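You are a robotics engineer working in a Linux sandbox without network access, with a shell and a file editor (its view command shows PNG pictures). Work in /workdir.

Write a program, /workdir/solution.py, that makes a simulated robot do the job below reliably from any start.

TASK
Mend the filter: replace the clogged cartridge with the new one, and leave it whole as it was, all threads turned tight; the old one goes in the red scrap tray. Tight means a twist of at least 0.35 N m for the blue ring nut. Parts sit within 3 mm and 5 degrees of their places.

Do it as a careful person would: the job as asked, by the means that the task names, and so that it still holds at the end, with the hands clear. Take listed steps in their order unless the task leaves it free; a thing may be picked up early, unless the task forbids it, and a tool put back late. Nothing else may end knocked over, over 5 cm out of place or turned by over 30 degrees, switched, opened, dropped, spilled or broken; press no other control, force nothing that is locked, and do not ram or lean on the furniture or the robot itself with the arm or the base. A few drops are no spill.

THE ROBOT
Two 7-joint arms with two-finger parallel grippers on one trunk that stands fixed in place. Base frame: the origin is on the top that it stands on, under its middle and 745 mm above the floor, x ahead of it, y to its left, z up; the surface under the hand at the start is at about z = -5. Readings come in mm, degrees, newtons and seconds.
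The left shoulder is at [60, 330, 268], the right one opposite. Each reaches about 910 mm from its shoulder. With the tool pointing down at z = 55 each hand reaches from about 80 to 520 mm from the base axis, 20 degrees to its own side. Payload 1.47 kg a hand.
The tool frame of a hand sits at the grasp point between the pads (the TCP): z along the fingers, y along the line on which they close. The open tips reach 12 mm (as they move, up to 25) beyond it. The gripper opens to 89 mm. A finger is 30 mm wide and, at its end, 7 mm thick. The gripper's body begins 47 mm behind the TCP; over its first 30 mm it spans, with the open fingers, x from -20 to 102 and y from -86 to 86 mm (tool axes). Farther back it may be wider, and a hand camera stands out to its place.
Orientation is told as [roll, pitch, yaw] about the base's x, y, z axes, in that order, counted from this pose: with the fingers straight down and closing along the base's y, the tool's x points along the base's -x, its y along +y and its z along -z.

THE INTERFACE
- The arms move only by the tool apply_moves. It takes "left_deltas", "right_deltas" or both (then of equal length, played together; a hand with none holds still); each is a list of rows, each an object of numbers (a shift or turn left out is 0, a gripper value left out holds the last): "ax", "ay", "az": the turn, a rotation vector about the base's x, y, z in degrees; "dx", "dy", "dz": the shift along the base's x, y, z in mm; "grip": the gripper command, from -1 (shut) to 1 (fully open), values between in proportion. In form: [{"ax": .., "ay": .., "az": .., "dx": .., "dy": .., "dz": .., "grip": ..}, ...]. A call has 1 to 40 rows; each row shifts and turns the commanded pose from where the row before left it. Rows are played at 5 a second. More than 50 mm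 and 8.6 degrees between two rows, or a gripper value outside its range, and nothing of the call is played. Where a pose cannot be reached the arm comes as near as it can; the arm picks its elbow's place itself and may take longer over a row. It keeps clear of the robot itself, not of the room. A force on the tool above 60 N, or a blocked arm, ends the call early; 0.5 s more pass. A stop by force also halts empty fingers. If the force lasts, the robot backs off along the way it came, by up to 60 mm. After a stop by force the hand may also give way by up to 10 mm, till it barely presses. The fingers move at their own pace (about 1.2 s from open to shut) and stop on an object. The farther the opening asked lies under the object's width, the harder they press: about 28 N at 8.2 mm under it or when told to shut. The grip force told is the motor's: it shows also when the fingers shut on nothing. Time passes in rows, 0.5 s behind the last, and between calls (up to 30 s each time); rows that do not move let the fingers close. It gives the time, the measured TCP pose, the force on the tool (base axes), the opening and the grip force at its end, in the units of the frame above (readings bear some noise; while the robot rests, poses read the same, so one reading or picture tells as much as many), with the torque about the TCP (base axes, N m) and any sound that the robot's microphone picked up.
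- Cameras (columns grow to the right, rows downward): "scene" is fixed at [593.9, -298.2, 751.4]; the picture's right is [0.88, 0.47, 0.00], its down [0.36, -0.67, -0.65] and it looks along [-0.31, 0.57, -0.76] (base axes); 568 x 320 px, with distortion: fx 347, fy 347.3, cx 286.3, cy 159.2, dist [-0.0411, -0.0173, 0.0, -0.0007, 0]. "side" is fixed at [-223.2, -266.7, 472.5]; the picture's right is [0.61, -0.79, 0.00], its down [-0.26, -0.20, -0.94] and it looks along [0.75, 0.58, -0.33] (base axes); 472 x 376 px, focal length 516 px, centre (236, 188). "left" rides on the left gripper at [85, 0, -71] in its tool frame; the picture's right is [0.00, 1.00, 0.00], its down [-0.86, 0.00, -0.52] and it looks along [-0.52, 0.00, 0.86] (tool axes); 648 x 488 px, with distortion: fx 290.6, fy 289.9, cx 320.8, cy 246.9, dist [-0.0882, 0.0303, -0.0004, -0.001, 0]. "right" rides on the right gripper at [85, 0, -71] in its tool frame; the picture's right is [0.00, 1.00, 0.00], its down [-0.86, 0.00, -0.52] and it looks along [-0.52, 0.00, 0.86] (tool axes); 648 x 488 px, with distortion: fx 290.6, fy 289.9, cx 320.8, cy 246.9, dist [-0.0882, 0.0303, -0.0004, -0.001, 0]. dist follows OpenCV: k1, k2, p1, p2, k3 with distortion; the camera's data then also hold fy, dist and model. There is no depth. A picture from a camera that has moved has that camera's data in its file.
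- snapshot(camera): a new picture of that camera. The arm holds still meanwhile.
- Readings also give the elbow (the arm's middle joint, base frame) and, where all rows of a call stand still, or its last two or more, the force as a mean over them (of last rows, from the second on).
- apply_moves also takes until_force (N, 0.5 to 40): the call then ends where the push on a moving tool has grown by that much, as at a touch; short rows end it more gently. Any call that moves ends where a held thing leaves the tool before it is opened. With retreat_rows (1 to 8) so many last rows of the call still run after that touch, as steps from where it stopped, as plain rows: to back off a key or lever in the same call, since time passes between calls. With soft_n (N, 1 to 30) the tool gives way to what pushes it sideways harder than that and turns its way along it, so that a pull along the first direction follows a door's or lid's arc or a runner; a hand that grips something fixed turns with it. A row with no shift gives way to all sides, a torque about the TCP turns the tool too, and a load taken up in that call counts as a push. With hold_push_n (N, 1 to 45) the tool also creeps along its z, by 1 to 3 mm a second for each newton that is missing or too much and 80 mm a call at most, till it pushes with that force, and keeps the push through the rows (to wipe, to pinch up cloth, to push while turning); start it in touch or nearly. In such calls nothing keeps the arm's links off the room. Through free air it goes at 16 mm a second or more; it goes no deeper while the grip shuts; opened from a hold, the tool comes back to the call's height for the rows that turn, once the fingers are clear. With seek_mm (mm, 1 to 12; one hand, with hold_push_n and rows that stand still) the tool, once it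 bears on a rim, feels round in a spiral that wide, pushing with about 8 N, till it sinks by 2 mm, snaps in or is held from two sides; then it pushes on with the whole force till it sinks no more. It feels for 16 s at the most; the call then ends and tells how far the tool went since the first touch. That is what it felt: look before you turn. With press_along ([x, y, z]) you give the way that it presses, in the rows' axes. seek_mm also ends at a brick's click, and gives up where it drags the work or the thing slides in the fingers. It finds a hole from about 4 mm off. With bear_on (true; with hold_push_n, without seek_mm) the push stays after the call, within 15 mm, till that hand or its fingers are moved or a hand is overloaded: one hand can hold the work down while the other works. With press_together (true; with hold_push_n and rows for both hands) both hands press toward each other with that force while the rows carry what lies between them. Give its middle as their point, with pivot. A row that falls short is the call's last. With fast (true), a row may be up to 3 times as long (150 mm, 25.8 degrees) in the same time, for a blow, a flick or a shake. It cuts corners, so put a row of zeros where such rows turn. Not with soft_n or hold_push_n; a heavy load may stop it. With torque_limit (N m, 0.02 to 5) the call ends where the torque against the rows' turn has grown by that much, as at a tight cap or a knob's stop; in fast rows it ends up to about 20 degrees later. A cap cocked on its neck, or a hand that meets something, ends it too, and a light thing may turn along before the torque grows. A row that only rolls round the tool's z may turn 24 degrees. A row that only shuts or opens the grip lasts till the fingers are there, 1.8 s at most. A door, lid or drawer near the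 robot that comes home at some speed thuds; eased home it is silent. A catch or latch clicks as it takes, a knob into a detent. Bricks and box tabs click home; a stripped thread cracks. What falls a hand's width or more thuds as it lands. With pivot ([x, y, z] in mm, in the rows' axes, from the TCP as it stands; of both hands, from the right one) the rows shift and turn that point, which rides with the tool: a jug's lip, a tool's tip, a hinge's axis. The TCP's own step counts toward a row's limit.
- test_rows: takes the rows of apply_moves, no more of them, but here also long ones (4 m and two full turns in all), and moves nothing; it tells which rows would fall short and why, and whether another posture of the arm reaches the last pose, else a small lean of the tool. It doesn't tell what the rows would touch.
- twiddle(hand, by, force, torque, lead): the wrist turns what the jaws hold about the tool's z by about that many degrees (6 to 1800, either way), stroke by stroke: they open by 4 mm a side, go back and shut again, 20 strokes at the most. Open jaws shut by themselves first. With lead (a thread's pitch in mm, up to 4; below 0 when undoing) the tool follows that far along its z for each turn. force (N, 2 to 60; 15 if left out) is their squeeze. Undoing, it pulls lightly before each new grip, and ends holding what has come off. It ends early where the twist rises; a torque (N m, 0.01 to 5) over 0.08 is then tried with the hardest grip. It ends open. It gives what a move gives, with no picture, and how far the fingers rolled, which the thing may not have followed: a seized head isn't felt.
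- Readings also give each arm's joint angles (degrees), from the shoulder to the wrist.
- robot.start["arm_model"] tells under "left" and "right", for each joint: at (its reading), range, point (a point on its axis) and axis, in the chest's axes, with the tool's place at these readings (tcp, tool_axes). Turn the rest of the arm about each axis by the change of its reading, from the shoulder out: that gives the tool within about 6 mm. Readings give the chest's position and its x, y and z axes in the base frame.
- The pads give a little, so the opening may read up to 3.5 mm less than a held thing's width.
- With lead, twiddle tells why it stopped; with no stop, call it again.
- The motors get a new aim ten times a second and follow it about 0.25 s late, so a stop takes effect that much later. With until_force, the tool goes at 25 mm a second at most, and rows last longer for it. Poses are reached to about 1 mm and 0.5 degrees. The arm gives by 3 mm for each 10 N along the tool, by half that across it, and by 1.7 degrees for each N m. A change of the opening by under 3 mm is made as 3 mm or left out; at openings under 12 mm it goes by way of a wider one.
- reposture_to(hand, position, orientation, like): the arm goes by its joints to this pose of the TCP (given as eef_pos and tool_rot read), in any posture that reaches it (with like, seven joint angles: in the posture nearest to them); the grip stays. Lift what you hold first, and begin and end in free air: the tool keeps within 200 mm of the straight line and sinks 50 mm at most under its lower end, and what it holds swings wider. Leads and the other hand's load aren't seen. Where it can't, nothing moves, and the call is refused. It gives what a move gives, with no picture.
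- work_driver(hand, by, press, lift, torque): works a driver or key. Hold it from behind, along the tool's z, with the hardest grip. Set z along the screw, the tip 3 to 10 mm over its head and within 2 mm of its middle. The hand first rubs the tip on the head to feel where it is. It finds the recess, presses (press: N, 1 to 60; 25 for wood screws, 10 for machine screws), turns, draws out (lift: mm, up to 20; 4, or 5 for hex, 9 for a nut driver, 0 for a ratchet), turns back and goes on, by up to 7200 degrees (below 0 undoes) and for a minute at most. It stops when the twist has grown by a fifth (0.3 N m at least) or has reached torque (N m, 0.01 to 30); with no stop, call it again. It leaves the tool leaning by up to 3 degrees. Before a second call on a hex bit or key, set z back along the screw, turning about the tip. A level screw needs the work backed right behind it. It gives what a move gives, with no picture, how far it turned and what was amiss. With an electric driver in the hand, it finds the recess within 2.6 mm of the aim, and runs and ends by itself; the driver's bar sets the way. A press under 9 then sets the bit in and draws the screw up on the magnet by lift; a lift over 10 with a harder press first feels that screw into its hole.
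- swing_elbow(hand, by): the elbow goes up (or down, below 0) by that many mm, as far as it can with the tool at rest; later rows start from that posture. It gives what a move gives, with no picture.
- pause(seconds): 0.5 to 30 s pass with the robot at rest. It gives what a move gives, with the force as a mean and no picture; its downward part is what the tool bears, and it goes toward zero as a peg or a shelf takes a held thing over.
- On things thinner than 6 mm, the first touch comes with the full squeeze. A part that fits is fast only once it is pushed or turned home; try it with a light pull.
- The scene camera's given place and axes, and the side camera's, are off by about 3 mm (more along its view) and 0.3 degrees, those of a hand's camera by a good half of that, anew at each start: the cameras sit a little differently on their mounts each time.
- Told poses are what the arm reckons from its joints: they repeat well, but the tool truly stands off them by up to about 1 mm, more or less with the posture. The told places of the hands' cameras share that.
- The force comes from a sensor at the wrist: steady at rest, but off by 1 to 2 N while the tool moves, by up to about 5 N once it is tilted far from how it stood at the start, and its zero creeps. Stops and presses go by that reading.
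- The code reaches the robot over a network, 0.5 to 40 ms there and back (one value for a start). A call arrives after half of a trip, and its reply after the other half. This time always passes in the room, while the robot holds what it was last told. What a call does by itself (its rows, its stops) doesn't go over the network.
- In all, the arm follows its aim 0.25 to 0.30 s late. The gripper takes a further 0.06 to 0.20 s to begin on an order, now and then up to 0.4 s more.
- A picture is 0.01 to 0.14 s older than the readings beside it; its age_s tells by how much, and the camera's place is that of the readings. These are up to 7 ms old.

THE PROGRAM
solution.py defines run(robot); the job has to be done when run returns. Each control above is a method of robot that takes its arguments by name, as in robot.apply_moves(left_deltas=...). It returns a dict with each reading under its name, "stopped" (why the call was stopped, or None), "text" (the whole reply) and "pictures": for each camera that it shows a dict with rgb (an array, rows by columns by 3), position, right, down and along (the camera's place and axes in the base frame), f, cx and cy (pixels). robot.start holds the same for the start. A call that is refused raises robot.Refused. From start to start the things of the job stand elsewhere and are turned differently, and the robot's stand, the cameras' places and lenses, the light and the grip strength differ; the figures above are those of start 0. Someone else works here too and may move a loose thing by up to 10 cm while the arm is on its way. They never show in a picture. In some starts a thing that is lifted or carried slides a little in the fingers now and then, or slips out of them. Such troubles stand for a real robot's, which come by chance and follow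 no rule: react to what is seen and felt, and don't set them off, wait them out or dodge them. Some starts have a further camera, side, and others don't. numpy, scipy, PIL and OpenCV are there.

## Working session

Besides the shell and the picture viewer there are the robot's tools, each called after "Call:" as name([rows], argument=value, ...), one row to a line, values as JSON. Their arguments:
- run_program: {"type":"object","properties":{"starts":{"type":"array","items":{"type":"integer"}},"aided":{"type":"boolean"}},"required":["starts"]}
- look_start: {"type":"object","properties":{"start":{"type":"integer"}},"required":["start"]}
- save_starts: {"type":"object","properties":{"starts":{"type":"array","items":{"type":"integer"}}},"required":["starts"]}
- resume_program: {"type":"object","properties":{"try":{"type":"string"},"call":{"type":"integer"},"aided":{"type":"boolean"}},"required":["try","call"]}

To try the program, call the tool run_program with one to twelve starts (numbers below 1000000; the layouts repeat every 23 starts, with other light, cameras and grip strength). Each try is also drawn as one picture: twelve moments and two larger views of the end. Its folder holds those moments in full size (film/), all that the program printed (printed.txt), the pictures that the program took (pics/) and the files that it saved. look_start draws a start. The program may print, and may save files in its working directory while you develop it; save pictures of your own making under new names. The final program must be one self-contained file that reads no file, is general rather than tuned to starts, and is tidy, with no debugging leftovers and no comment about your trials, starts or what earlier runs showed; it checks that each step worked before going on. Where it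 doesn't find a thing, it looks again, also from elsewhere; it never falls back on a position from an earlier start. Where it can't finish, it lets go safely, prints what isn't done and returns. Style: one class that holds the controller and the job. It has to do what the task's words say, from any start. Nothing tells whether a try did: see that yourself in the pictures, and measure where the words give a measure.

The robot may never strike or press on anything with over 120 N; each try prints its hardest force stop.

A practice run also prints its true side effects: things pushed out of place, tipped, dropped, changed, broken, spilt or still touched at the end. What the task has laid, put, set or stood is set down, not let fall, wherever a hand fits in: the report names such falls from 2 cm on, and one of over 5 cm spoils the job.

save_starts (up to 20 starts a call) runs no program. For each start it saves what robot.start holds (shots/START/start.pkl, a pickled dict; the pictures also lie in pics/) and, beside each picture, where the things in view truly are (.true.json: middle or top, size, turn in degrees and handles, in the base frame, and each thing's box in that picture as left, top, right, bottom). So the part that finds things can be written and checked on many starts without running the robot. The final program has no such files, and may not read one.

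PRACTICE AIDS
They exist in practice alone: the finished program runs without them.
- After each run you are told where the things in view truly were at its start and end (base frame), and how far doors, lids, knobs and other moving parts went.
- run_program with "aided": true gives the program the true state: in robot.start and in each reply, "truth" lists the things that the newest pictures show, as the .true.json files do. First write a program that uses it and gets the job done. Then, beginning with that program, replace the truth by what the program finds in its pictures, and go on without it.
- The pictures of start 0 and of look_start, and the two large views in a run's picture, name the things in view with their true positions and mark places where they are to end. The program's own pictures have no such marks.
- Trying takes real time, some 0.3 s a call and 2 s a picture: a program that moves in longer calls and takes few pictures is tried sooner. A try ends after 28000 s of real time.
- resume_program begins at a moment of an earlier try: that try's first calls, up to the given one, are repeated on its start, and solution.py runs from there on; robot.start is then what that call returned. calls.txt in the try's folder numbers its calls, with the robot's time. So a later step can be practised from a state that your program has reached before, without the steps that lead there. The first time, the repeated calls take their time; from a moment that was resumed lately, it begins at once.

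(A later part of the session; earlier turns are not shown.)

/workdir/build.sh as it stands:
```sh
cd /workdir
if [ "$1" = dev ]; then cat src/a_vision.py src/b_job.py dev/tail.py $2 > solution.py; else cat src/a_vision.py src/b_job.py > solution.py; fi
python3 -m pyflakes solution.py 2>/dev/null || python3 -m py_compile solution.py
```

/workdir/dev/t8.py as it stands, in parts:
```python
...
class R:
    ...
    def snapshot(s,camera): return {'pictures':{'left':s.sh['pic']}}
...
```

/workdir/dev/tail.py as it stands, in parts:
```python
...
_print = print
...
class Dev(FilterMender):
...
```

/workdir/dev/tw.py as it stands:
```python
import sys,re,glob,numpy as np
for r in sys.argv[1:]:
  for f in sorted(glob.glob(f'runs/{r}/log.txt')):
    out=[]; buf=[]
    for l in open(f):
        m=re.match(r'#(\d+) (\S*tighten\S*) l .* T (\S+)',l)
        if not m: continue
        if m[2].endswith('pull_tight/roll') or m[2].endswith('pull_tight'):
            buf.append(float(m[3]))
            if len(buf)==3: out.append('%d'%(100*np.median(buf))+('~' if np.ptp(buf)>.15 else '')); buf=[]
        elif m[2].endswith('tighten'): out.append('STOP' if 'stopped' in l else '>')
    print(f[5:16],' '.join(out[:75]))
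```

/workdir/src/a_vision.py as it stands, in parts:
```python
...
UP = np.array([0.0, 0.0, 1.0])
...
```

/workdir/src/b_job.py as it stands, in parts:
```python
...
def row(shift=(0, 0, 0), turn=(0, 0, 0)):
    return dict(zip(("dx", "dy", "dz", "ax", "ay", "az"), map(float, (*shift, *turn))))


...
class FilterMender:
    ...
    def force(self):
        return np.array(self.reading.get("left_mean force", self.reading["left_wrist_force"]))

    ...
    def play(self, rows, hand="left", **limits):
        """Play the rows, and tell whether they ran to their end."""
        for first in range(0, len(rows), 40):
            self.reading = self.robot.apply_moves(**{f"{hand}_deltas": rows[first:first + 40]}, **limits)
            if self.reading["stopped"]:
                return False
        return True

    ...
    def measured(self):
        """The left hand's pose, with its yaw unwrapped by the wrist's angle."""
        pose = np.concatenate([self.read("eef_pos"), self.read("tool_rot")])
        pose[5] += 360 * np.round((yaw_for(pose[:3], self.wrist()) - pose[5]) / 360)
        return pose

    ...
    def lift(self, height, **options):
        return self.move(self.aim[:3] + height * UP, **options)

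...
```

Call:
run_program(starts=[38,45,46,48,52,53,58,59,63,65], aided=true)

```text
start 38: the program ran to its end; ended at 765 s after 428 calls; force stops 0; side effects: none; picture: runs/040_start38/film.png
truly, at the start (base frame, mm): new cartridge middle [120.0, 114.0, 55.0], turned -152.0 degrees; white filter dome middle [281.0, 226.0, 133.0], turned -138.0 degrees; blue ring nut middle [281.0, 226.0, 115.0], turned -138.0 degrees; clogged cartridge middle [281.0, 226.0, 85.0], turned -138.0 degrees; filter scrap top [397.0, 411.0, 1.0], turned -143.0 degrees; red scrap tray middle [397.0, 411.0, 12.0], turned -143.0 degrees; limescale filter leaflet middle [386.0, 77.0, 130.0], turned -139.0 degrees; limescale filter middle [281.0, 226.0, 55.0], turned -138.0 degrees; yellow t-shirt middle [155.0, -144.0, 33.0], its own corners (two of the hem, then the upper outer ends) [[105.0, -81.0, -1.0], [169.0, -125.0, -1.0], [93.0, -222.0, -1.0], [170.0, -50.0, 0.0]], the middle of its top edge [177.0, -248.0, -1.0], 17% lying open; spares tray middle [120.0, 114.0, 5.0], turned -152.0 degrees
truly, at the end (base frame, mm): new cartridge middle [282.0, 227.0, 85.0], turned -40.0 degrees; white filter dome middle [282.0, 228.0, 133.0], turned -136.0 degrees; blue ring nut middle [281.0, 228.0, 115.0], turned 35.0 degrees; clogged cartridge middle [395.0, 410.0, 55.0], turned -100.0 degrees; filter scrap top [397.0, 411.0, 1.0], turned -143.0 degrees; red scrap tray middle [397.0, 411.0, 12.0], turned -143.0 degrees; limescale filter middle [281.0, 228.0, 55.0], turned -139.0 degrees; limescale filter leaflet middle [386.0, 77.0, 130.0], turned -139.0 degrees; teal beach shorts middle [718.0, 368.0, 31.0], its own corners (two of the hem, then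 the upper outer ends) [[696.0, 409.0, -1.0], [605.0, 316.0, -1.0], [675.0, 238.0, 3.0], [803.0, 318.0, 0.0]], the middle of its top edge [675.0, 302.0, -1.0], 18% lying open
The filter is mended.

start 45: the program ran to its end; ended at 924 s after 559 calls; force stops 0; side effects: none; picture: runs/040_start45/film.png
truly, at the start (base frame, mm): new cartridge middle [147.0, 147.0, 56.0], turned -129.0 degrees; white filter dome middle [286.0, 242.0, 138.0], turned -137.0 degrees; blue ring nut middle [286.0, 242.0, 119.0], turned -137.0 degrees; clogged cartridge middle [286.0, 242.0, 87.0], turned -137.0 degrees; filter scrap top [379.0, 401.0, -1.0], turned -135.0 degrees; limescale filter leaflet middle [423.0, 117.0, 128.0], turned -133.0 degrees; red scrap tray middle [379.0, 401.0, 9.0], turned -135.0 degrees; limescale filter middle [286.0, 242.0, 56.0], turned -137.0 degrees; yellow t-shirt middle [168.0, -131.0, 30.0], its own corners (two of the hem, then the upper outer ends) [[117.0, -69.0, -3.0], [182.0, -112.0, -4.0], [108.0, -210.0, -4.0], [181.0, -37.0, -2.0]], the middle of its top edge [192.0, -234.0, -3.0], 17% lying open
truly, at the end (base frame, mm): new cartridge middle [283.0, 238.0, 88.0], turned -98.0 degrees; white filter dome middle [283.0, 239.0, 138.0], turned -140.0 degrees; blue ring nut middle [283.0, 238.0, 119.0], turned 49.0 degrees; clogged cartridge middle [380.0, 401.0, 56.0], turned -105.0 degrees; filter scrap top [379.0, 401.0, -1.0], turned -135.0 degrees; red scrap tray middle [379.0, 401.0, 9.0], turned -135.0 degrees; limescale filter middle [283.0, 238.0, 56.0], turned -146.0 degrees; limescale filter leaflet middle [423.0, 117.0, 128.0], turned -133.0 degrees; teal beach shorts middle [719.0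, 394.0, 29.0], its own corners (two of the hem, then the upper outer ends) [[696.0, 434.0, -3.0], [607.0, 340.0, -4.0], [678.0, 264.0, 1.0], [804.0, 346.0, -3.0]], the middle of its top edge [677.0, 328.0, -3.0], 18% lying open
Setback: the fingers missed the seal disc
The filter is mended.

start 46: the program ran to its end; ended at 730 s after 420 calls; force stops 0; side effects: none; picture: runs/040_start46/film.png
truly, at the start (base frame, mm): new cartridge middle [411.0, -5.0, 54.0], turned -106.0 degrees; white filter dome middle [436.0, 144.0, 133.0], turned -105.0 degrees; blue ring nut middle [436.0, 144.0, 114.0], turned -105.0 degrees; clogged cartridge middle [436.0, 144.0, 84.0], turned -105.0 degrees; filter scrap top [429.0, 340.0, -1.0], turned -98.0 degrees; limescale filter leaflet middle [617.0, 66.0, 127.0], turned -103.0 degrees; red scrap tray middle [429.0, 340.0, 10.0], turned -98.0 degrees; spares tray middle [411.0, -5.0, 3.0], turned -106.0 degrees; limescale filter middle [436.0, 144.0, 54.0], turned -105.0 degrees; yellow t-shirt middle [537.0, -233.0, 30.0], its own corners (two of the hem, then the upper outer ends) [[461.0, -209.0, -4.0], [539.0, -210.0, -4.0], [529.0, -333.0, -4.0], [497.0, -148.0, -2.0]], the middle of its top edge [613.0, -308.0, -4.0], 17% lying open
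truly, at the end (base frame, mm): new cartridge middle [435.0, 145.0, 84.0], turned -89.0 degrees; white filter dome middle [435.0, 145.0, 133.0], turned -104.0 degrees; blue ring nut middle [435.0, 145.0, 114.0], turned 116.0 degrees; clogged cartridge middle [432.0, 338.0, 54.0], turned -76.0 degrees; filter scrap top [429.0, 340.0, -1.0], turned -98.0 degrees; red scrap tray middle [429.0, 340.0, 10.0], turned -98.0 degrees; limescale filter middle [435.0, 145.0, 54.0], turned -105.0 degrees; limescale filter leaflet middle [617.0, 66.0, 127.0], turned -103.0 degrees; teal beach shorts middle [720.0, 505.0, 28.0], its own corners (two of the hem, then the upper outer ends) [[678.0, 527.0, -4.0], [654.0, 399.0, -4.0], [755.0, 374.0, 0.0], [818.0, 510.0, -3.0]], the middle of its top edge [720.0, 427.0, -4.0], 18% lying open
The filter is mended.

start 48: the program ran to its end; ended at 766 s after 431 calls; force stops 0; side effects: none; picture: runs/040_start48/film.png
truly, at the start (base frame, mm): new cartridge middle [290.0, 41.0, 58.0], turned -144.0 degrees; white filter dome middle [444.0, 111.0, 142.0], turned -148.0 degrees; blue ring nut middle [444.0, 111.0, 123.0], turned -148.0 degrees; clogged cartridge middle [444.0, 111.0, 90.0], turned -148.0 degrees; filter scrap top [575.0, 278.0, 0.0], turned -162.0 degrees; limescale filter leaflet middle [558.0, -27.0, 128.0], turned -147.0 degrees; limescale filter middle [444.0, 111.0, 58.0], turned -148.0 degrees; spares tray middle [290.0, 41.0, 4.0], turned -144.0 degrees; yellow t-shirt middle [257.0, -233.0, 31.0], its own corners (two of the hem, then the upper outer ends) [[218.0, -163.0, -3.0], [274.0, -217.0, -3.0], [182.0, -299.0, -3.0], [287.0, -144.0, -2.0]], the middle of its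 top edge [261.0, -339.0, -3.0], 17% lying open; red scrap tray middle [575.0, 278.0, 11.0], turned -162.0 degrees
truly, at the end (base frame, mm): new cartridge middle [444.0, 112.0, 90.0], turned -124.0 degrees; white filter dome middle [444.0, 112.0, 142.0], turned -150.0 degrees; blue ring nut middle [444.0, 111.0, 123.0], turned 35.0 degrees; clogged cartridge middle [577.0, 275.0, 58.0], turned -125.0 degrees; filter scrap top [575.0, 278.0, 0.0], turned -162.0 degrees; red scrap tray middle [575.0, 278.0, 11.0], turned -162.0 degrees; limescale filter middle [444.0, 111.0, 58.0], turned -149.0 degrees; limescale filter leaflet middle [558.0, -27.0, 128.0], turned -147.0 degrees; yellow t-shirt middle [257.0, -233.0, 31.0], its own corners (two of the hem, then the upper outer ends) [[218.0, -163.0, -3.0], [274.0, -217.0, -3.0], [182.0, -299.0, -3.0], [287.0, -144.0, -2.0]], the middle of its top edge [261.0, -339.0, -3.0], 17% lying open; teal beach shorts middle [898.0, 177.0, 29.0], its own corners (two of the hem, then the upper outer ends) [[883.0, 221.0, -3.0], [777.0, 145.0, -3.0], [833.0, 57.0, 1.0], [973.0, 113.0, -2.0]], the middle of its top edge [844.0, 119.0, -3.0], 18% lying open
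The filter is mended.

start 52: the program ran to its end; ended at 925 s after 560 calls; force stops 0; side effects: none; picture: runs/040_start52/film.png
truly, at the start (base frame, mm): new cartridge middle [416.0, 35.0, 57.0], turned -77.0 degrees; white filter dome middle [422.0, 214.0, 136.0], turned -89.0 degrees; blue ring nut middle [422.0, 214.0, 118.0], turned -89.0 degrees; clogged cartridge middle [422.0, 214.0, 87.0], turned -89.0 degrees; filter scrap top [361.0, 412.0, 2.0], turned -98.0 degrees; red scrap tray middle [361.0, 412.0, 14.0], turned -98.0 degrees; limescale filter leaflet middle [600.0, 259.0, 131.0], turned -89.0 degrees; teal beach shorts middle [595.0, 639.0, 32.0], its own corners (two of the hem, then the upper outer ends) [[550.0, 648.0, -1.0], [562.0, 519.0, -1.0], [666.0, 523.0, 4.0], [688.0, 671.0, 0.0]], the middle of its top edge [618.0, 564.0, -1.0], 18% lying open; spares tray middle [416.0, 35.0, 6.0], turned -77.0 degrees; limescale filter middle [422.0, 214.0, 57.0], turned -89.0 degrees
truly, at the end (base frame, mm): new cartridge middle [425.0, 217.0, 87.0], turned -67.0 degrees; white filter dome middle [425.0, 216.0, 136.0], turned -118.0 degrees; blue ring nut middle [425.0, 217.0, 118.0], turned -149.0 degrees; clogged cartridge middle [359.0, 412.0, 57.0], turned -56.0 degrees; filter scrap top [361.0, 412.0, 2.0], turned -98.0 degrees; red scrap tray middle [361.0, 412.0, 14.0], turned -98.0 degrees; limescale filter middle [425.0, 217.0, 57.0], turned -88.0 degrees; limescale filter leaflet middle [600.0, 259.0, 131.0], turned -89.0 degrees; teal beach shorts middle [595.0, 639.0, 32.0], its own corners (two of the hem, then the upper outer ends) [[550.0, 648.0, -1.0], [562.0, 519.0, -1.0], [666.0, 523.0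, 4.0], [688.0, 671.0, 0.0]], the middle of its top edge [618.0, 564.0, -1.0], 18% lying open
The filter is mended.

start 53: the program ran to its end; ended at 807 s after 461 calls; force stops 0; side effects: none; picture: runs/040_start53/film.png
truly, at the start (base frame, mm): new cartridge middle [187.0, 114.0, 56.0], turned -156.0 degrees; white filter dome middle [358.0, 202.0, 138.0], turned -145.0 degrees; blue ring nut middle [358.0, 202.0, 119.0], turned -145.0 degrees; clogged cartridge middle [358.0, 202.0, 87.0], turned -145.0 degrees; filter scrap top [472.0, 378.0, 0.0], turned -140.0 degrees; limescale filter leaflet middle [498.0, 75.0, 128.0], turned -148.0 degrees; red scrap tray middle [472.0, 378.0, 11.0], turned -140.0 degrees; limescale filter middle [358.0, 202.0, 56.0], turned -145.0 degrees
truly, at the end (base frame, mm): new cartridge middle [358.0, 201.0, 88.0], turned -122.0 degrees; white filter dome middle [358.0, 202.0, 138.0], turned -154.0 degrees; blue ring nut middle [358.0, 202.0, 119.0], turned 90.0 degrees; clogged cartridge middle [471.0, 377.0, 57.0], turned -115.0 degrees; filter scrap top [472.0, 378.0, 0.0], turned -140.0 degrees; red scrap tray middle [472.0, 378.0, 11.0], turned -140.0 degrees; limescale filter middle [358.0, 202.0, 56.0], turned -146.0 degrees; limescale filter leaflet middle [498.0, 75.0, 128.0], turned -148.0 degrees; teal beach shorts middle [807.0, 296.0, 29.0], its own corners (two of the hem, then the upper outer ends) [[789.0, 339.0, -3.0], [689.0, 257.0, -3.0], [750.0, 172.0, 1.0], [886.0, 237.0, -2.0]], the middle of its top edge [757.0, 235.0, -3.0], 18% lying open
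The filter is mended.

start 58: the program ran to its end; ended at 848 s after 348 calls; force stops 0; side effects: filter dome is still touched; picture: runs/040_start58/film.png
truly, at the start (base frame, mm): new cartridge middle [211.0, 96.0, 53.0], turned -154.0 degrees; white filter dome middle [362.0, 193.0, 129.0], turned -146.0 degrees; blue ring nut middle [362.0, 193.0, 111.0], turned -146.0 degrees; clogged cartridge middle [362.0, 193.0, 82.0], turned -146.0 degrees; filter scrap top [483.0, 359.0, 0.0], turned -159.0 degrees; limescale filter leaflet middle [443.0, 27.0, 129.0], turned -146.0 degrees; red scrap tray middle [483.0, 359.0, 10.0], turned -159.0 degrees; limescale filter middle [362.0, 193.0, 53.0], turned -146.0 degrees; spares tray middle [211.0, 96.0, 4.0], turned -154.0 degrees
truly, at the end (base frame, mm): new cartridge middle [211.0, 96.0, 53.0], turned -154.0 degrees; black seal disc middle [457.0, 182.0, 17.0], turned -65.0 degrees; white filter dome middle [338.0, 136.0, 379.0], turned 36.0 degrees; blue ring nut middle [323.0, 336.0, 7.0], turned -89.0 degrees; clogged cartridge middle [489.0, 199.0, 15.0], turned -70.0 degrees; filter scrap top [483.0, 359.0, 0.0], turned -159.0 degrees; limescale filter leaflet middle [443.0, 27.0, 129.0], turned -146.0 degrees; limescale filter middle [359.0, 195.0, 53.0], turned -146.0 degrees; spares tray middle [211.0, 96.0, 4.0], turned -154.0 degrees; red scrap tray middle [483.0, 359.0, 10.0], turned -159.0 degrees
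Setback: the right hand missed the old cartridge
Setback: the right hand missed the old cartridge
Setback: the right hand missed the old cartridge
Setback: the right hand missed the old cartridge
Setback: the right hand missed the old cartridge
Setback: the right hand missed the old cartridge
Setback: the right hand missed the old cartridge
Setback: the right hand missed the old cartridge
Setback: the right hand missed the old cartridge
Setback: the right hand missed the old cartridge
Setback: the right hand missed the old cartridge
Setback: the right hand missed the old cartridge
Setback: the right hand missed the old cartridge
Setback: the right hand missed the old cartridge
Setback: the right hand missed the old cartridge
Setback: the right hand missed the old cartridge
Setback: the right hand missed the old cartridge
Setback: the right hand missed the old cartridge
Setback: the right hand missed the old cartridge
Setback: the right hand missed the old cartridge
Setback: the right hand missed the old cartridge
Setback: the right hand missed the old cartridge
Setback: the right hand missed the old cartridge
Setback: the right hand missed the old cartridge
Setback: the right hand missed the old cartridge
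Not done: the new cartridge is not seated; the seal disc is not seated; the dome is not seated; the

start 59: the program ran to its end; ended at 849 s after 495 calls; force stops 0; side effects: none; picture: runs/040_start59/film.png
truly, at the start (base frame, mm): new cartridge middle [327.0, 71.0, 59.0], turned -90.0 degrees; white filter dome middle [341.0, 227.0, 141.0], turned -90.0 degrees; blue ring nut middle [341.0, 227.0, 122.0], turned -90.0 degrees; clogged cartridge middle [341.0, 227.0, 90.0], turned -90.0 degrees; filter scrap top [265.0, 429.0, 1.0], turned -94.0 degrees; spares tray middle [327.0, 71.0, 6.0], turned -90.0 degrees; limescale filter leaflet middle [527.0, 253.0, 130.0], turned -92.0 degrees; limescale filter middle [341.0, 227.0, 59.0], turned -90.0 degrees; yellow t-shirt middle [537.0, -112.0, 33.0], its own corners (two of the hem, then the upper outer ends) [[457.0, -108.0, -1.0], [532.0, -89.0, -1.0], [555.0, -210.0, -1.0], [476.0, -40.0, 0.0]], the middle of its top edge [629.0, -164.0, -1.0], 17% lying open; red scrap tray middle [265.0, 429.0, 12.0], turned -94.0 degrees; teal beach shorts middle [522.0, 648.0, 31.0], its own corners (two of the hem, then the upper outer ends) [[477.0, 659.0, -1.0], [486.0, 529.0, -1.0], [591.0, 531.0, 3.0], [615.0, 679.0, 0.0]], the middle of its top edge [543.0, 573.0, -1.0], 18% lying open
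truly, at the end (base frame, mm): new cartridge middle [343.0, 227.0, 90.0], turned -67.0 degrees; white filter dome middle [343.0, 228.0, 141.0], turned -100.0 degrees; blue ring nut middle [343.0, 228.0, 122.0], turned 94.0 degrees; clogged cartridge middle [269.0, 429.0, 59.0], turned -44.0 degrees; filter scrap top [265.0, 429.0, 1.0], turned -94.0 degrees; red scrap tray middle [265.0, 429.0, 12.0], turned -94.0 degrees; limescale filter middle [343.0, 228.0, 59.0], turned -90.0 degrees; limescale filter leaflet middle [527.0, 253.0, 130.0], turned -92.0 degrees; teal beach shorts middle [522.0, 648.0, 31.0], its own corners (two of the hem, then the upper outer ends) [[477.0, 659.0, -1.0], [486.0, 529.0, -1.0], [591.0, 531.0, 3.0], [615.0, 679.0, 0.0]], the middle of its top edge [543.0, 573.0, -1.0], 18% lying open
The filter is mended.

start 63: the program ran to its end; ended at 830 s after 529 calls; force stops 0; side effects: none; picture: runs/040_start63/film.png
truly, at the start (base frame, mm): new cartridge middle [255.0, -79.0, 54.0], turned -115.0 degrees; white filter dome middle [380.0, 43.0, 129.0], turned -127.0 degrees; blue ring nut middle [380.0, 43.0, 112.0], turned -127.0 degrees; clogged cartridge middle [380.0, 43.0, 82.0], turned -127.0 degrees; filter scrap top [446.0, 261.0, 2.0], turned -146.0 degrees; red scrap tray middle [446.0, 261.0, 13.0], turned -146.0 degrees; limescale filter leaflet middle [542.0, -31.0, 131.0], turned -129.0 degrees; limescale filter middle [380.0, 43.0, 54.0], turned -127.0 degrees; spares tray middle [255.0, -79.0, 6.0], turned -115.0 degrees
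truly, at the end (base frame, mm): new cartridge middle [380.0, 41.0, 83.0], turned -98.0 degrees; white filter dome middle [381.0, 41.0, 129.0], turned -134.0 degrees; blue ring nut middle [381.0, 41.0, 111.0], turned 146.0 degrees; clogged cartridge middle [444.0, 261.0, 54.0], turned -94.0 degrees; filter scrap top [446.0, 261.0, 2.0], turned -146.0 degrees; red scrap tray middle [446.0, 261.0, 13.0], turned -146.0 degrees; limescale filter middle [381.0, 41.0, 54.0], turned -131.0 degrees; limescale filter leaflet middle [542.0, -31.0, 131.0], turned -129.0 degrees; yellow t-shirt middle [329.0, -345.0, 33.0], its own corners (two of the hem, then the upper outer ends) [[268.0, -293.0, 0.0], [339.0, -324.0, -1.0], [283.0, -434.0, -1.0], [325.0, -251.0, 1.0]], the middle of its top edge [371.0, -443.0, 0.0], 17% lying open; teal beach shorts middle [780.0, 267.0, 32.0], its own corners (two of the hem, then the upper outer ends) [[750.0, 303.0, 0.0], [679.0, 195.0, -1.0], [763.0, 132.0, 4.0], [873.0, 235.0, 0.0]], the middle of its top edge [751.0, 195.0, 0.0], 18% lying open
The filter is mended.

start 65: the program ran to its end; ended at 790 s after 440 calls; force stops 0; side effects: none; picture: runs/040_start65/film.png
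truly, at the start (base frame, mm): new cartridge middle [358.0, 21.0, 58.0], turned -86.0 degrees; white filter dome middle [383.0, 180.0, 139.0], turned -97.0 degrees; blue ring nut middle [383.0, 180.0, 120.0], turned -97.0 degrees; clogged cartridge middle [383.0, 180.0, 89.0], turned -97.0 degrees; filter scrap top [328.0, 393.0, 2.0], turned -83.0 degrees; limescale filter leaflet middle [566.0, 153.0, 131.0], turned -94.0 degrees; spares tray middle [358.0, 21.0, 6.0], turned -86.0 degrees; red scrap tray middle [328.0, 393.0, 13.0], turned -83.0 degrees; limescale filter middle [383.0, 180.0, 58.0], turned -97.0 degrees; yellow t-shirt middle [533.0, -182.0, 33.0], its own corners (two of the hem, then the upper outer ends) [[454.0, -167.0, 0.0], [531.0, -158.0, -1.0], [537.0, -281.0, -1.0], [482.0, -102.0, 1.0]], the middle of its top edge [617.0, -246.0, -1.0], 17% lying open; teal beach shorts middle [619.0, 574.0, 31.0], its own corners (two of the hem, then the upper outer ends) [[575.0, 590.0, -1.0], [567.0, 461.0, -1.0], [671.0, 448.0, 4.0], [715.0, 592.0, 0.0]], the middle of its top edge [629.0, 497.0, -1.0], 18% lying open
truly, at the end (base frame, mm): new cartridge middle [384.0, 181.0, 89.0], turned -68.0 degrees; white filter dome middle [385.0, 181.0, 139.0], turned -105.0 degrees; blue ring nut middle [384.0, 181.0, 120.0], turned 166.0 degrees; clogged cartridge middle [327.0, 396.0, 58.0], turned -60.0 degrees; filter scrap top [329.0, 393.0, 2.0], turned -83.0 degrees; red scrap tray middle [329.0, 393.0, 13.0], turned -83.0 degrees; limescale filter middle [384.0, 181.0, 58.0], turned -98.0 degrees; limescale filter leaflet middle [566.0, 153.0, 131.0], turned -94.0 degrees; teal beach shorts middle [619.0, 574.0, 31.0], its own corners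 (two of the hem, then the upper outer ends) [[575.0, 590.0, -1.0], [567.0, 461.0, -1.0], [671.0, 448.0, 4.0], [715.0, 592.0, 0.0]], the middle of its top edge [629.0, 497.0, -1.0], 18% lying open
Setback: the fingers missed the ring nut
The filter is mended.
```

```bash
cd /workdir; n=$(grep -n 'lift_off' runs/040_start58/log.txt | head -1 | cut -d: -f1); sed -n "$((n-2)),$((n+42))p" runs/040_start58/log.txt | grep -v 'leaflet\|tray\|ring nut \[' | cut -c1-200
```

```text
#92 take/grasp/close_on l t181 [359.6, 195.8, 146.9] [-0.1, -0.3, 65.8] F [0.2, -0.2, 0.4] T -0.01 gap 48.7 j357 -14 -7 -84
#93 take/grasp/close_on/grip l t183 [359.6, 195.8, 146.9] [-0.1, -0.3, 65.8] F [0.1, -0.2, 0.5] T 0.0 gap 31.6 j357 -14 -7 -84
#94 take/lift_off/lift l t184 [359.4, 195.6, 163.1] [-0.1, -0.3, 65.8] F [0.2, 0.1, -0.4] T -0.01 gap 31.6 j357 -14 -7 -84
#95 take/lift_off/lift l t186 [359.2, 195.2, 202.6] [-0.1, -0.3, 65.8] F [0.0, 0.3, -0.7] T -0.02 gap 31.6 j357 -14 -8 -83
      true black seal disc [359, 195, 165, 183, -147, 0]
      true white filter dome [359, 195, 169, 200, -147, 0]
      true clogged cartridge [359, 195, 85, 190, -147, 0]
#97 deliver/hand_over/travel l t188 [358.9, 195.3, 278.7] [-0.2, -0.3, 65.8] F [-0.3, 0.1, -0.1] T -0.01 gap 31.6 j357 -13 -7 -83 heard: thud
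#98 deliver/hand_over/travel l t193 [338.6, 131.0, 390.8] [0.2, -0.1, -110.6] F [-0.1, 0.1, 0.0] T -0.01 gap 31.6 j357 22 10 94
      true black seal disc [457, 182, -9, 42, -65, 89]
      true white filter dome [339, 131, 357, 388, 37, 0]
      true clogged cartridge [489, 199, -7, 38, -70, 88]
  * hold [0. 0. 0.] [ 0.01 -0.    1.  ]
#100 deliver/hand_over/steer l t195 [338.5, 131.3, 427.5] [0.1, -0.6, -110.6] F [-0.0, -0.1, -0.2] T -0.02 gap 31.6 j357 21 10 95
#101 deliver/hand_over/send_helper/reposture r t201 [299.2, 17.0, 349.5] [133.9, 90.0, 23.6] F [-0.9, 0.3, 0.4] T -0.13 gap 88.8 j357 14 140 -137
#102 deliver/hand_over/send_helper/move_helper r t203 [299.3, 17.2, 350.9] [171.3, 90.0, 61.6] F [-0.8, -0.1, 0.2] T -0.11 gap 88.8 j357 14 139 -137
#103 deliver/hand_over/send_helper/move_helper r t206 [340.2, 129.7, 349.6] [-159.8, 90.0, 89.8] F [-0.8, -0.1, -0.1] T -0.1 gap 88.8 j357 26 154 -152
#104 deliver/hand_over/grip r t208 [339.8, 130.0, 349.7] [-116.6, 90.0, 133.1] F [-0.9, 0.1, 0.1] T -0.14 gap 0.0 j357 26 154 -152
  * PRINT Setback: the right hand missed the old cartridge
#105 dismiss_helper/grip r t210 [339.7, 130.0, 349.6] [-104.7, 90.0, 145.1] F [-0.9, 0.1, 0.1] T -0.15 gap 88.5 j357 26 154 -152
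#106 dismiss_helper/send_helper/move_helper r t212 [298.9, 16.9, 349.8] [-93.4, 90.0, 156.9] F [-0.6, 0.0, 0.1] T -0.09 gap 88.8 j357 15 139 -136
#107 dismiss_helper/send_helper/rest_helper/reposture r t218 [259.7, -420.0, 419.9] [0.0, 0.0, 30.0] F [-0.5, 0.2, -0.1] T -0.02 gap 88.5 j357 2 1 124
#108 deliver/hand_over/travel l t220 [338.5, 130.8, 390.7] [0.1, -0.1, -110.6] F [0.0, 0.4, 0.1] T 0.0 gap 31.6 j357 22 10 94
  * hold [0. 0. 0.] [ 0.01 -0.    1.  ]
#110 deliver/hand_over/steer l t221 [338.3, 131.1, 427.4] [0.1, -0.6, -110.6] F [-0.1, 0.2, 0.0] T -0.01 gap 31.6 j357 21 10 95
#111 deliver/hand_over/send_helper/reposture r t227 [299.0, 17.3, 350.0] [-73.6, 90.0, 176.3] F [-1.1, -0.1, 0.0] T -0.14 gap 88.5 j357 15 140 -137
#112 deliver/hand_over/send_helper/move_helper r t230 [299.0, 17.2, 349.8] [-82.4, 90.0, 167.5] F [-0.9, 0.1, 0.1] T -0.12 gap 88.5 j357 15 140 -137
#113 deliver/hand_over/send_helper/move_helper r t232 [339.7, 129.9, 349.7] [-75.6, 90.0, 174.4] F [-0.6, 0.3, 0.1] T -0.08 gap 88.5 j357 27 153 -151
#114 deliver/hand_over/grip r t234 [339.7, 129.8, 349.5] [-72.4, 90.0, 177.6] F [-0.7, 0.1, 0.2] T -0.07 gap 0.0 j357 27 153 -151
  * PRINT Setback: the right hand missed the old cartridge
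#115 dismiss_helper/grip r t236 [339.7, 129.8, 349.4] [-68.7, 90.0, -178.6] F [-0.6, 0.1, 0.2] T -0.07 gap 88.8 j357 27 153 -151
#116 dismiss_helper/send_helper/move_helper r t239 [299.0, 16.6, 350.7] [-79.6, 90.0, 170.4] F [-0.9, 0.2, -0.4] T -0.13 gap 88.8 j357 15 139 -136
#117 dismiss_helper/send_helper/rest_helper/reposture r t245 [259.6, -420.6, 420.6] [0.0, -0.1, 29.8] F [-0.6, 0.2, 0.2] T -0.01 gap 88.8 j357 2 1 124
#118 deliver/hand_over/travel l t246 [338.5, 131.1, 390.8] [0.1, -0.1, -110.6] F [0.3, 0.2, -0.2] T 0.0 gap 31.6 j357 22 10 94
      true white filter dome [338, 131, 357, 388, 37, 0]
  * hold [0. 0. 0.] [ 0.01 -0.    1.  ]
#120 deliver/hand_over/steer l t248 [338.3, 131.5, 427.7] [0.0, -0.6, -110.6] F [-0.1, -0.1, -0.2] T 0.0 gap 31.6 j357 22 10 94
#121 deliver/hand_over/send_helper/reposture r t254 [298.7, 17.4, 349.9] [-50.2, 89.8, -160.3] F [-0.7, -0.1, 0.5] T -0.09 gap 88.8 j357 14 140 -137
#122 deliver/hand_over/send_helper/move_helper r t256 [298.8, 17.2, 349.6] [-170.4, 89.7, 79.5] F [-1.0, -0.2, 0.2] T -0.11 gap 88.8 j357 14 140 -137
#123 deliver/hand_over/send_helper/move_helper r t258 [339.9, 129.6, 349.5] [38.8, 89.6, -71.3] F [-0.7, 0.0, 0.2] T -0.08 gap 88.8 j357 27 153 -152
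```

```bash
cd /workdir && python3 dev/tw.py 040_start{38,45,46,48,52,53,59,63,65}; for k in 45 65; do grep -B9 'PRINT Setback' runs/040_start$k/log.txt | cut -c1-190; echo; done
```

```text
040_start38 > > > > > > > STOP 25 22~ 44~ 39~ 35~ 63~ 67~ 56~ 79
040_start45 > > > > > > > STOP 23~ 28~ 15~ 36 16~ 62~ 56~ 71~ 60~ 68~ 69~ 69~ 55~ 51 68~ 62~ 59 66 53~ 57~ 47 62 62 59 49~ 49 52 49 56 55 56 35~ 40 48 38 35~ 28 52~ 46~ 65~ 70~ 80~ 82~
040_start46 > > > > > STOP 20 21 24 26 27 27 1 2 1 2 23 73
040_start48 > > > > > STOP 0 1 2 2 -1 0 STOP -3 2 -5 -1 0 25 67 78
040_start52 > > > > > > STOP 12 15 20 26~ 36 35 26~ 26 27 19 4 5 27 47~ 47 33~ 37~ 52~ 39~ 53~ 48~ 60~ 61~ 52~ 40~ 47 50 37~ 40~ 28~ 47~ 42~ 36~ 31~ 38 28~ 18~ 17~ -11 -3~ -14~ 30~ 61 56~ 74~ 60~ 51~ 60~ 59~ 44~
040_start53 > > > > > > > STOP 18 23 14~ 39~ 48~ 54~ 69~ 52~ 55~ 78~ 87~ 61~ 68~ 64 84~ 79~ 68~ 67~ 77 80~ 89
040_start59 > > > > > > STOP 24~ 2~ -10~ 9~ 7~ -1~ 22~ 15~ 40 35~ 60~ 52 51~ 53~ 55~ 42~ 43~ 48~ 46~ 52~ 53 55~ 40~ 50~ 50~ 55~ 73~ 56~ 54~ 66~ 76 82~
040_start63 > > > > > STOP 23 21 43~ 28~ 49~ 28~ 59 70~ 56~ 57~ 64~ 76~ 72~ 78~ 54~ 56~ 57~ 63~ 53~ 64~ 50~ 55~ 48 48~ 40 45~ 31~ 33 19~ 8 16~ -10~ 5 37~ 52~ 56~ 36~ 21~ 53~ 23~ 39~ 26~ 30~ 26~ 10 33~ 3~ 2~ 10~ 6~
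040_start65 > > > > > STOP 20 22 28~ 36~ 35 39~ 60~ 67 49 73
#220 assemble/take/grasp/locate/views_of/roll l t398 [171.8, 516.3, 189.8] [0.0, 0.5, 148.8] F [0.1, -0.2, 0.2] T -0.03 gap 88.8 j357 -41 -38 -52
#221 assemble/take/grasp/locate/views_of/travel l t399 [171.7, 516.2, 189.6] [0.0, 0.3, 149.1] F [0.0, -0.1, 0.4] T -0.03 gap 88.8 j357 -41 -38 -51
   measure 0.57 [174.18 518.14  -5.18]  moved [ 1.06  0.16 -0.41]
#224 assemble/take/grasp/close_on/travel l t400 [172.6, 516.3, 189.7] [0.0, 0.3, 149.1] F [-0.1, 0.1, 0.3] T -0.02 gap 42.5 j357 -41 -38 -51
#225 assemble/take/grasp/close_on l t403 [172.1, 516.6, 71.3] [0.0, 0.3, 149.1] F [0.1, -0.0, 0.1] T -0.03 gap 42.5 j357 -63 -60 -49
#226 assemble/take/grasp/close_on/ease l t405 [173.4, 518.0, 30.9] [0.0, 0.3, 149.1] F [-0.1, -0.0, 0.3] T -0.03 gap 42.5 j357 -76 -71 -45
#227 assemble/take/grasp/close_on l t407 [174.5, 518.2, 26.5] [0.0, 0.3, 149.1] F [0.3, -0.4, 0.3] T -0.04 gap 42.5 j357 -78 -72 -44
#228 assemble/take/grasp/close_on/grip l t408 [174.5, 518.2, 26.5] [0.0, 0.3, 149.1] F [0.3, -0.4, 0.3] T -0.03 gap 0.0 j357 -78 -72 -44
#229 assemble/take/grasp/close_on/grip l t410 [174.5, 518.2, 26.4] [0.0, 0.3, 149.1] F [0.2, -0.4, 0.4] T -0.03 gap 42.0 j357 -78 -72 -44
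  * PRINT Setback: the fingers missed the seal disc

#274 assemble/take/grasp/locate/views_of/roll l t497 [247.3, 140.8, 189.1] [-0.3, 0.0, 44.8] F [0.3, 0.1, -0.5] T 0.02 gap 88.8 j357 -12 -9 -82
#275 assemble/take/grasp/locate/views_of/travel l t498 [247.2, 140.8, 189.1] [-0.3, 0.0, 44.8] F [0.3, 0.2, -0.7] T 0.01 gap 88.8 j357 -12 -9 -82
   measure 0.45 [244.33 142.04   6.68]  moved [-0.24 -0.62 -1.95]
#278 assemble/take/grasp/close_on/travel l t499 [247.4, 140.0, 190.2] [-0.3, 0.0, 44.8] F [0.5, 0.0, -0.8] T 0.0 gap 71.6 j357 -12 -9 -82
#279 assemble/take/grasp/close_on l t502 [246.8, 139.9, 67.0] [-0.2, 0.0, 44.8] F [0.7, -0.1, -0.8] T 0.01 gap 71.6 j357 -15 -10 -82
#280 assemble/take/grasp/close_on/ease l t505 [244.8, 142.8, 26.3] [-0.2, 0.0, 44.8] F [0.6, -0.1, -0.8] T 0.01 gap 71.6 j357 -16 -9 -84
#281 assemble/take/grasp/close_on l t506 [244.2, 141.2, 22.7] [-0.3, 0.0, 44.8] F [0.6, -0.1, -1.0] T 0.01 gap 71.6 j357 -16 -9 -84
#282 assemble/take/grasp/close_on/grip l t508 [244.0, 141.4, 22.6] [-0.2, 0.0, 44.8] F [0.2, 0.1, -0.1] T 0.01 gap 0.0 j357 -16 -9 -84
#283 assemble/take/grasp/close_on/grip l t510 [244.4, 141.7, 22.5] [-0.3, 0.0, 44.8] F [0.4, 0.0, -0.4] T 0.02 gap 72.0 j357 -16 -9 -84
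  * PRINT Setback: the fingers missed the ring nut
```

```bash
cd /workdir && grep -l "== load ('dome', 'seal" runs/*/log.txt; echo; grep -L "== load ('dome', 'seal" $(grep -l "== load ('dome'" runs/*/log.txt) | sed 's/.*start//; s/.log.txt//' | sort -nu | tr '\n' ' '; echo; grep -c thud runs/0{24,38,40}*/log.txt | grep -v ':0'; for f in $(grep -l "== load ('dome', 'seal" runs/*/log.txt | grep -v 040_start58 | tail -2); do grep -A22 -m1 "== load ('dome', 'seal" $f | grep '^#\|^==' | cut -c1-150 | grep -v ' r t'; done
```

```text
runs/024_start37/log.txt
runs/038_start37/log.txt
runs/040_start58/log.txt

13 15 21 23 24 25 26 27 28 29 30 31 32 33 34 38 39 41 43 45 46 48 52 53 59 63 65 
runs/040_start58/log.txt:1
== load ('dome', 'seal disc', 'clogged cartridge') mounted [] astray []
#90 deliver/hand_over/travel/lift l t168 [433.2, 122.7, 262.1] [0.0, 0.0, 61.3] F [0.2, -0.2, -0.6] T 0.0 gap 30.2 j357 1 0 -90
#91 deliver/hand_over/travel l t173 [337.7, 130.1, 389.1] [0.0, 0.1, -110.3] F [0.3, -0.1, -0.3] T 0.0 gap 30.2 j357 21 9 96
#93 deliver/hand_over/steer l t175 [337.8, 130.8, 424.7] [0.0, 0.1, -110.4] F [0.5, -0.2, -0.6] T 0.0 gap 30.2 j357 20 8 96
#98 deliver/hand_over/lift l t192 [337.4, 130.8, 499.7] [0.0, 0.1, -110.4] F [0.7, -0.3, -0.1] T -0.01 gap 30.2 j357 21 7 98
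== load ('dome',) mounted [] astray []
#101 park/travel l t202 [375.4, 258.3, 184.7] [0.1, 0.1, 77.5] F [0.5, -0.0, -0.4] T 0.01 gap 30.2 j357 -22 -12 -80
#105 park/set_down/travel l t205 [375.0, 258.6, 185.2] [0.0, 0.1, 17.6] F [0.4, -0.1, -0.0] T 0.0 gap 30.2 j357 -33 -19 -134
#106 park/set_down/lower_into l t207 [374.6, 258.7, 46.1] [0.0, 0.1, 17.6] F [0.4, -0.1, 0.1] T 0.01 gap 30.2 j357 -44 -11 -142
#107 park/set_down/lower_into/lift l t210 [375.2, 258.8, 23.1] [0.0, 0.1, 17.7] F [0.3, -0.2, 0.8] T 0.01 gap 30.2 j357 -44 -0 -149 stopped in row 12 
== load ('dome', 'seal disc', 'clogged cartridge') mounted [] astray []
#90 deliver/hand_over/travel l t168 [433.6, 123.8, 262.1] [0.1, -0.1, 61.4] F [0.4, -0.3, -0.5] T 0.0 gap 30.2 j357 2 0 -90
#91 deliver/hand_over/travel l t174 [342.8, 130.8, 388.8] [0.1, -0.2, -110.2] F [0.4, -0.1, -0.3] T 0.0 gap 30.2 j357 20 9 96
#93 deliver/hand_over/steer l t176 [342.4, 130.6, 423.4] [0.1, -0.2, -110.2] F [0.2, -0.3, -0.2] T 0.0 gap 30.2 j357 20 8 96
#98 deliver/hand_over/lift l t192 [342.4, 130.9, 498.2] [0.1, -0.2, -110.2] F [0.4, -0.2, -0.2] T 0.0 gap 30.2 j357 21 7 98
== load ('dome',) mounted [] astray []
#101 park/travel l t203 [380.1, 258.4, 183.9] [0.1, -0.2, 77.7] F [0.7, -0.2, -0.2] T 0.01 gap 30.2 j357 -21 -11 -80
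#105 park/set_down/travel l t206 [379.8, 258.4, 184.0] [0.1, -0.2, 17.5] F [0.6, -0.0, 0.0] T 0.0 gap 30.2 j357 -32 -18 -135
#106 park/set_down/lower_into l t208 [380.0, 258.1, 45.8] [0.1, -0.2, 17.5] F [0.6, -0.4, -0.1] T 0.01 gap 30.2 j357 -41 -9 -143
#107 park/set_down/lower_into/lift l t211 [380.8, 258.1, 22.7] [0.1, -0.2, 17.6] F [0.5, -0.1, 0.7] T 0.01 gap 30.2 j357 -41 1 -150 stopped in row 12 
```

```bash
cd /workdir && cat > dev/x6.py <<'E'

def tr(s, w):
    T = {t['name']: t for t in s.robot.snapshot(camera='scene')['truth']}
    T.update({t['name']: t for t in s.robot.snapshot(camera='left')['truth']})
    _print(w, [(k[:5], t['foot_top_z'], t['tilt']) for k, t in T.items() if k[:5] in ('clogg', 'white', 'black')], s.force())
def mend(s):
    s.aim = s.measured()
    s.lift(16, step=4); tr(s, 'lift')
    s.reading = s.robot.pause(seconds=5); tr(s, 'pause')
    for _ in range(3):
        s.play([row(20 * UP), {}, row(-20 * UP), {}]); tr(s, 'jolt')
    s.play([row(40 * UP), {}, {}]); tr(s, 'jerk')
Dev.mend = mend
E
./build.sh dev dev/x6.py
```

```text
(no output)
```

Call:
resume_program(try="040_start58", call=93, aided=true)

```text
start 58: the program ran to its end; ended at 195 s after 18 calls; force stops 0; side effects: filter dome is still touched; picture: runs/041_start58/film.png
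truly, at the start (base frame, mm): new cartridge middle [211.0, 96.0, 53.0], turned -154.0 degrees; white filter dome middle [362.0, 193.0, 129.0], turned -146.0 degrees; blue ring nut middle [362.0, 193.0, 111.0], turned -146.0 degrees; clogged cartridge middle [362.0, 193.0, 82.0], turned -146.0 degrees; filter scrap top [483.0, 359.0, 0.0], turned -159.0 degrees; limescale filter leaflet middle [443.0, 27.0, 129.0], turned -146.0 degrees; red scrap tray middle [483.0, 359.0, 10.0], turned -159.0 degrees; limescale filter middle [362.0, 193.0, 53.0], turned -146.0 degrees; spares tray middle [211.0, 96.0, 4.0], turned -154.0 degrees
truly, at the end (base frame, mm): new cartridge middle [211.0, 96.0, 53.0], turned -154.0 degrees; black seal disc middle [358.0, 195.0, 119.0], turned -148.0 degrees; white filter dome middle [359.0, 195.0, 185.0], turned -147.0 degrees; blue ring nut middle [323.0, 336.0, 7.0], turned -89.0 degrees; clogged cartridge middle [358.0, 195.0, 82.0], turned -148.0 degrees; filter scrap top [483.0, 359.0, 0.0], turned -159.0 degrees; limescale filter middle [359.0, 195.0, 53.0], turned -146.0 degrees; limescale filter leaflet middle [443.0, 27.0, 129.0], turned -146.0 degrees; spares tray middle [211.0, 96.0, 4.0], turned -154.0 degrees; red scrap tray middle [483.0, 359.0, 10.0], turned -159.0 degrees; yellow t-shirt middle [190.0, -158.0, 32.0], its own corners (two of the hem, then the upper outer ends) [[149.0, -89.0, -2.0], [206.0, -141.0, -2.0], [118.0, -227.0, -3.0], [216.0, -67.0, -1.0]], the middle of its top edge [198.0, -264.0, -2.0], 17% lying open
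lift [('black', [126.0, 143.0], 0), ('white', [130.0, 160.0], 0), ('clogg', [45.0, 151.0], 0)] [ 0.18 -0.02 -0.29]
pause [('black', [109.0, 128.0], 1), ('white', [130.0, 160.0], 0), ('clogg', [29.0, 135.0], 0)] [ 0.24 -0.07  0.04]
jolt [('black', [109.0, 128.0], 1), ('white', [129.0, 160.0], 0), ('clogg', [29.0, 135.0], 0)] [0.  0.  0.2]
jolt [('black', [109.0, 128.0], 1), ('white', [129.0, 160.0], 0), ('clogg', [29.0, 135.0], 0)] [0.1 0.1 0. ]
jolt [('black', [109.0, 128.0], 1), ('white', [129.0, 160.0], 0), ('clogg', [29.0, 135.0], 0)] [0.1 0.  0. ]
jerk [('black', [109.0, 128.0], 1), ('white', [169.0, 200.0], 0), ('clogg', [29.0, 135.0], 0)] [-0.12  0.39  0.53]
```

```bash
cd /workdir && for r in 040_start46 038_start41 040_start48 040_start63 038_start31; do echo -n "$r: "; grep 'pull_tight/roll\|tighten/tighten l\|tighten/bear_down\|tight/regrip_nut/grip' runs/$r/log.txt | sed -E 's/.*\] \[[^,]*, [^,]*, ([-0-9.]*)\] F \[[^,]*, [^,]*, ([-0-9.]*)\] T ([-0-9.]*) gap ([0-9.]*).*/\1:\3:\4/' | tail -n +9 | head -62 | tr '\n' ' '; echo; done
```

```text
040_start46: -71.4:-0.01:53.9 108.7:0.0:53.9 -71.5:0.0:53.9 168.2:-0.19:53.9 168.7:-0.01:66.1 -71.1:-0.03:53.9 -72.7:0.21:53.9 -74.9:0.22:53.9 -77.0:0.25:53.9 -78.9:0.27:53.9 -80.6:0.27:53.9 -82.6:0.28:53.9 -85.3:0.01:53.9 -87.4:0.02:53.9 -89.2:0.02:53.9 -91.4:0.02:53.9 -92.6:0.23:53.9 -93.7:0.74:53.9 -94.2:0.63:53.9 
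038_start41: -74.3:0.01:52.0 105.4:0.03:52.0 -74.7:0.03:52.0 105.6:0.02:52.0 -74.6:0.0:52.0 -135.1:-0.14:52.0 -136.4:0.2:52.0 -138.7:0.14:52.0 -140.3:0.24:52.0 -142.4:0.27:52.0 -144.5:0.29:52.0 -147.1:-0.02:52.0 -148.8:0.02:52.0 -150.8:0.01:52.0 -153.0:0.02:52.0 -154.8:0.03:52.0 -157.0:0.02:52.0 -66.9:-0.02:52.0 -72.2:0.01:52.0 -74.4:0.02:52.0 -76.2:0.02:52.0 -77.2:0.63:52.0 -77.7:1.55:52.0 -78.1:1.27:52.0 
040_start48: -75.3:-0.02:57.3 104.6:0.02:57.3 -75.2:0.02:57.3 116.3:-0.12:57.3 116.2:-0.01:69.6 -63.6:-0.02:57.3 -65.6:0.04:57.3 -67.6:0.0:57.3 -69.5:0.03:57.3 -71.5:0.03:57.3 -73.4:-0.04:57.3 -75.4:-0.02:57.3 -75.7:-0.02:57.3 -87.9:-0.07:56.3 -89.8:0.01:56.3 -91.9:0.02:56.3 -93.9:0.03:56.3 -95.7:0.03:56.3 -97.8:0.01:56.0 -99.4:0.26:55.7 -100.7:0.72:55.7 -101.4:0.81:55.7 -101.6:0.72:55.7 
040_start63: -86.2:-0.01:49.6 93.6:0.01:49.6 -86.2:0.02:49.6 -151.2:-0.18:49.6 -152.3:0.22:49.6 -154.1:0.22:49.6 -156.1:0.45:49.6 -157.1:0.55:49.6 -159.0:0.67:49.6 -159.9:0.58:49.6 -161.6:0.61:49.6 -162.8:0.73:49.6 -163.4:0.65:49.6 -164.4:0.67:49.6 -165.3:0.83:49.6 -166.3:0.85:49.6 -167.1:0.92:49.6 -168.4:0.83:49.9 -169.4:0.67:49.9 -170.4:0.78:50.5 -171.4:0.68:50.5 -172.6:0.63:50.5 -173.8:0.57:50.8 -174.6:0.66:50.8 -175.7:0.65:50.8 -176.6:0.62:50.8 -177.9:0.44:51.3 -178.8:0.48:51.3 -179.8:0.4:51.3 179.1:0.52:51.3 178.1:0.45:51.3 176.0:0.34:51.3 173.6:0.39:50.8 171.8:0.15:50.8 169.7:0.28:50.5 167.6:0.05:50.5 165.2:0.12:49.6 163.9:0.37:49.6 163.2:0.62:49.3 162.2:0.71:49.6 161.3:0.48:49.6 160.4:0.37:49.6 158.5:0.73:49.9 157.4:0.48:50.5 155.2:0.39:50.5 154.0:0.4:50.8 152.2:0.54:50.8 149.9:0.26:51.3 148.1:0.17:51.3 145.8:0.43:51.3 143.6:0.38:51.3 141.7:0.29:50.8 139.6:0.1:50.8 137.6:0.18:50.5 137.0:-0.39:50.5 
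038_start31: -65.1:-0.02:53.5 115.2:0.02:53.5 -65.4:-0.02:53.5 150.2:-0.16:53.5 150.7:0.01:65.5 -59.3:0.02:53.5 -60.8:0.3:53.5 -62.9:0.3:53.5 -64.7:0.31:53.5 -66.8:0.32:53.5 -68.6:0.47:53.5 -70.6:0.39:53.2 -72.7:0.36:53.2 -75.1:0.23:52.8 -77.0:0.17:52.5 -79.2:0.13:52.1 -80.6:0.4:52.1 -81.9:0.77:52.1 -84.0:0.82:52.5 -84.1:0.72:52.5 
```

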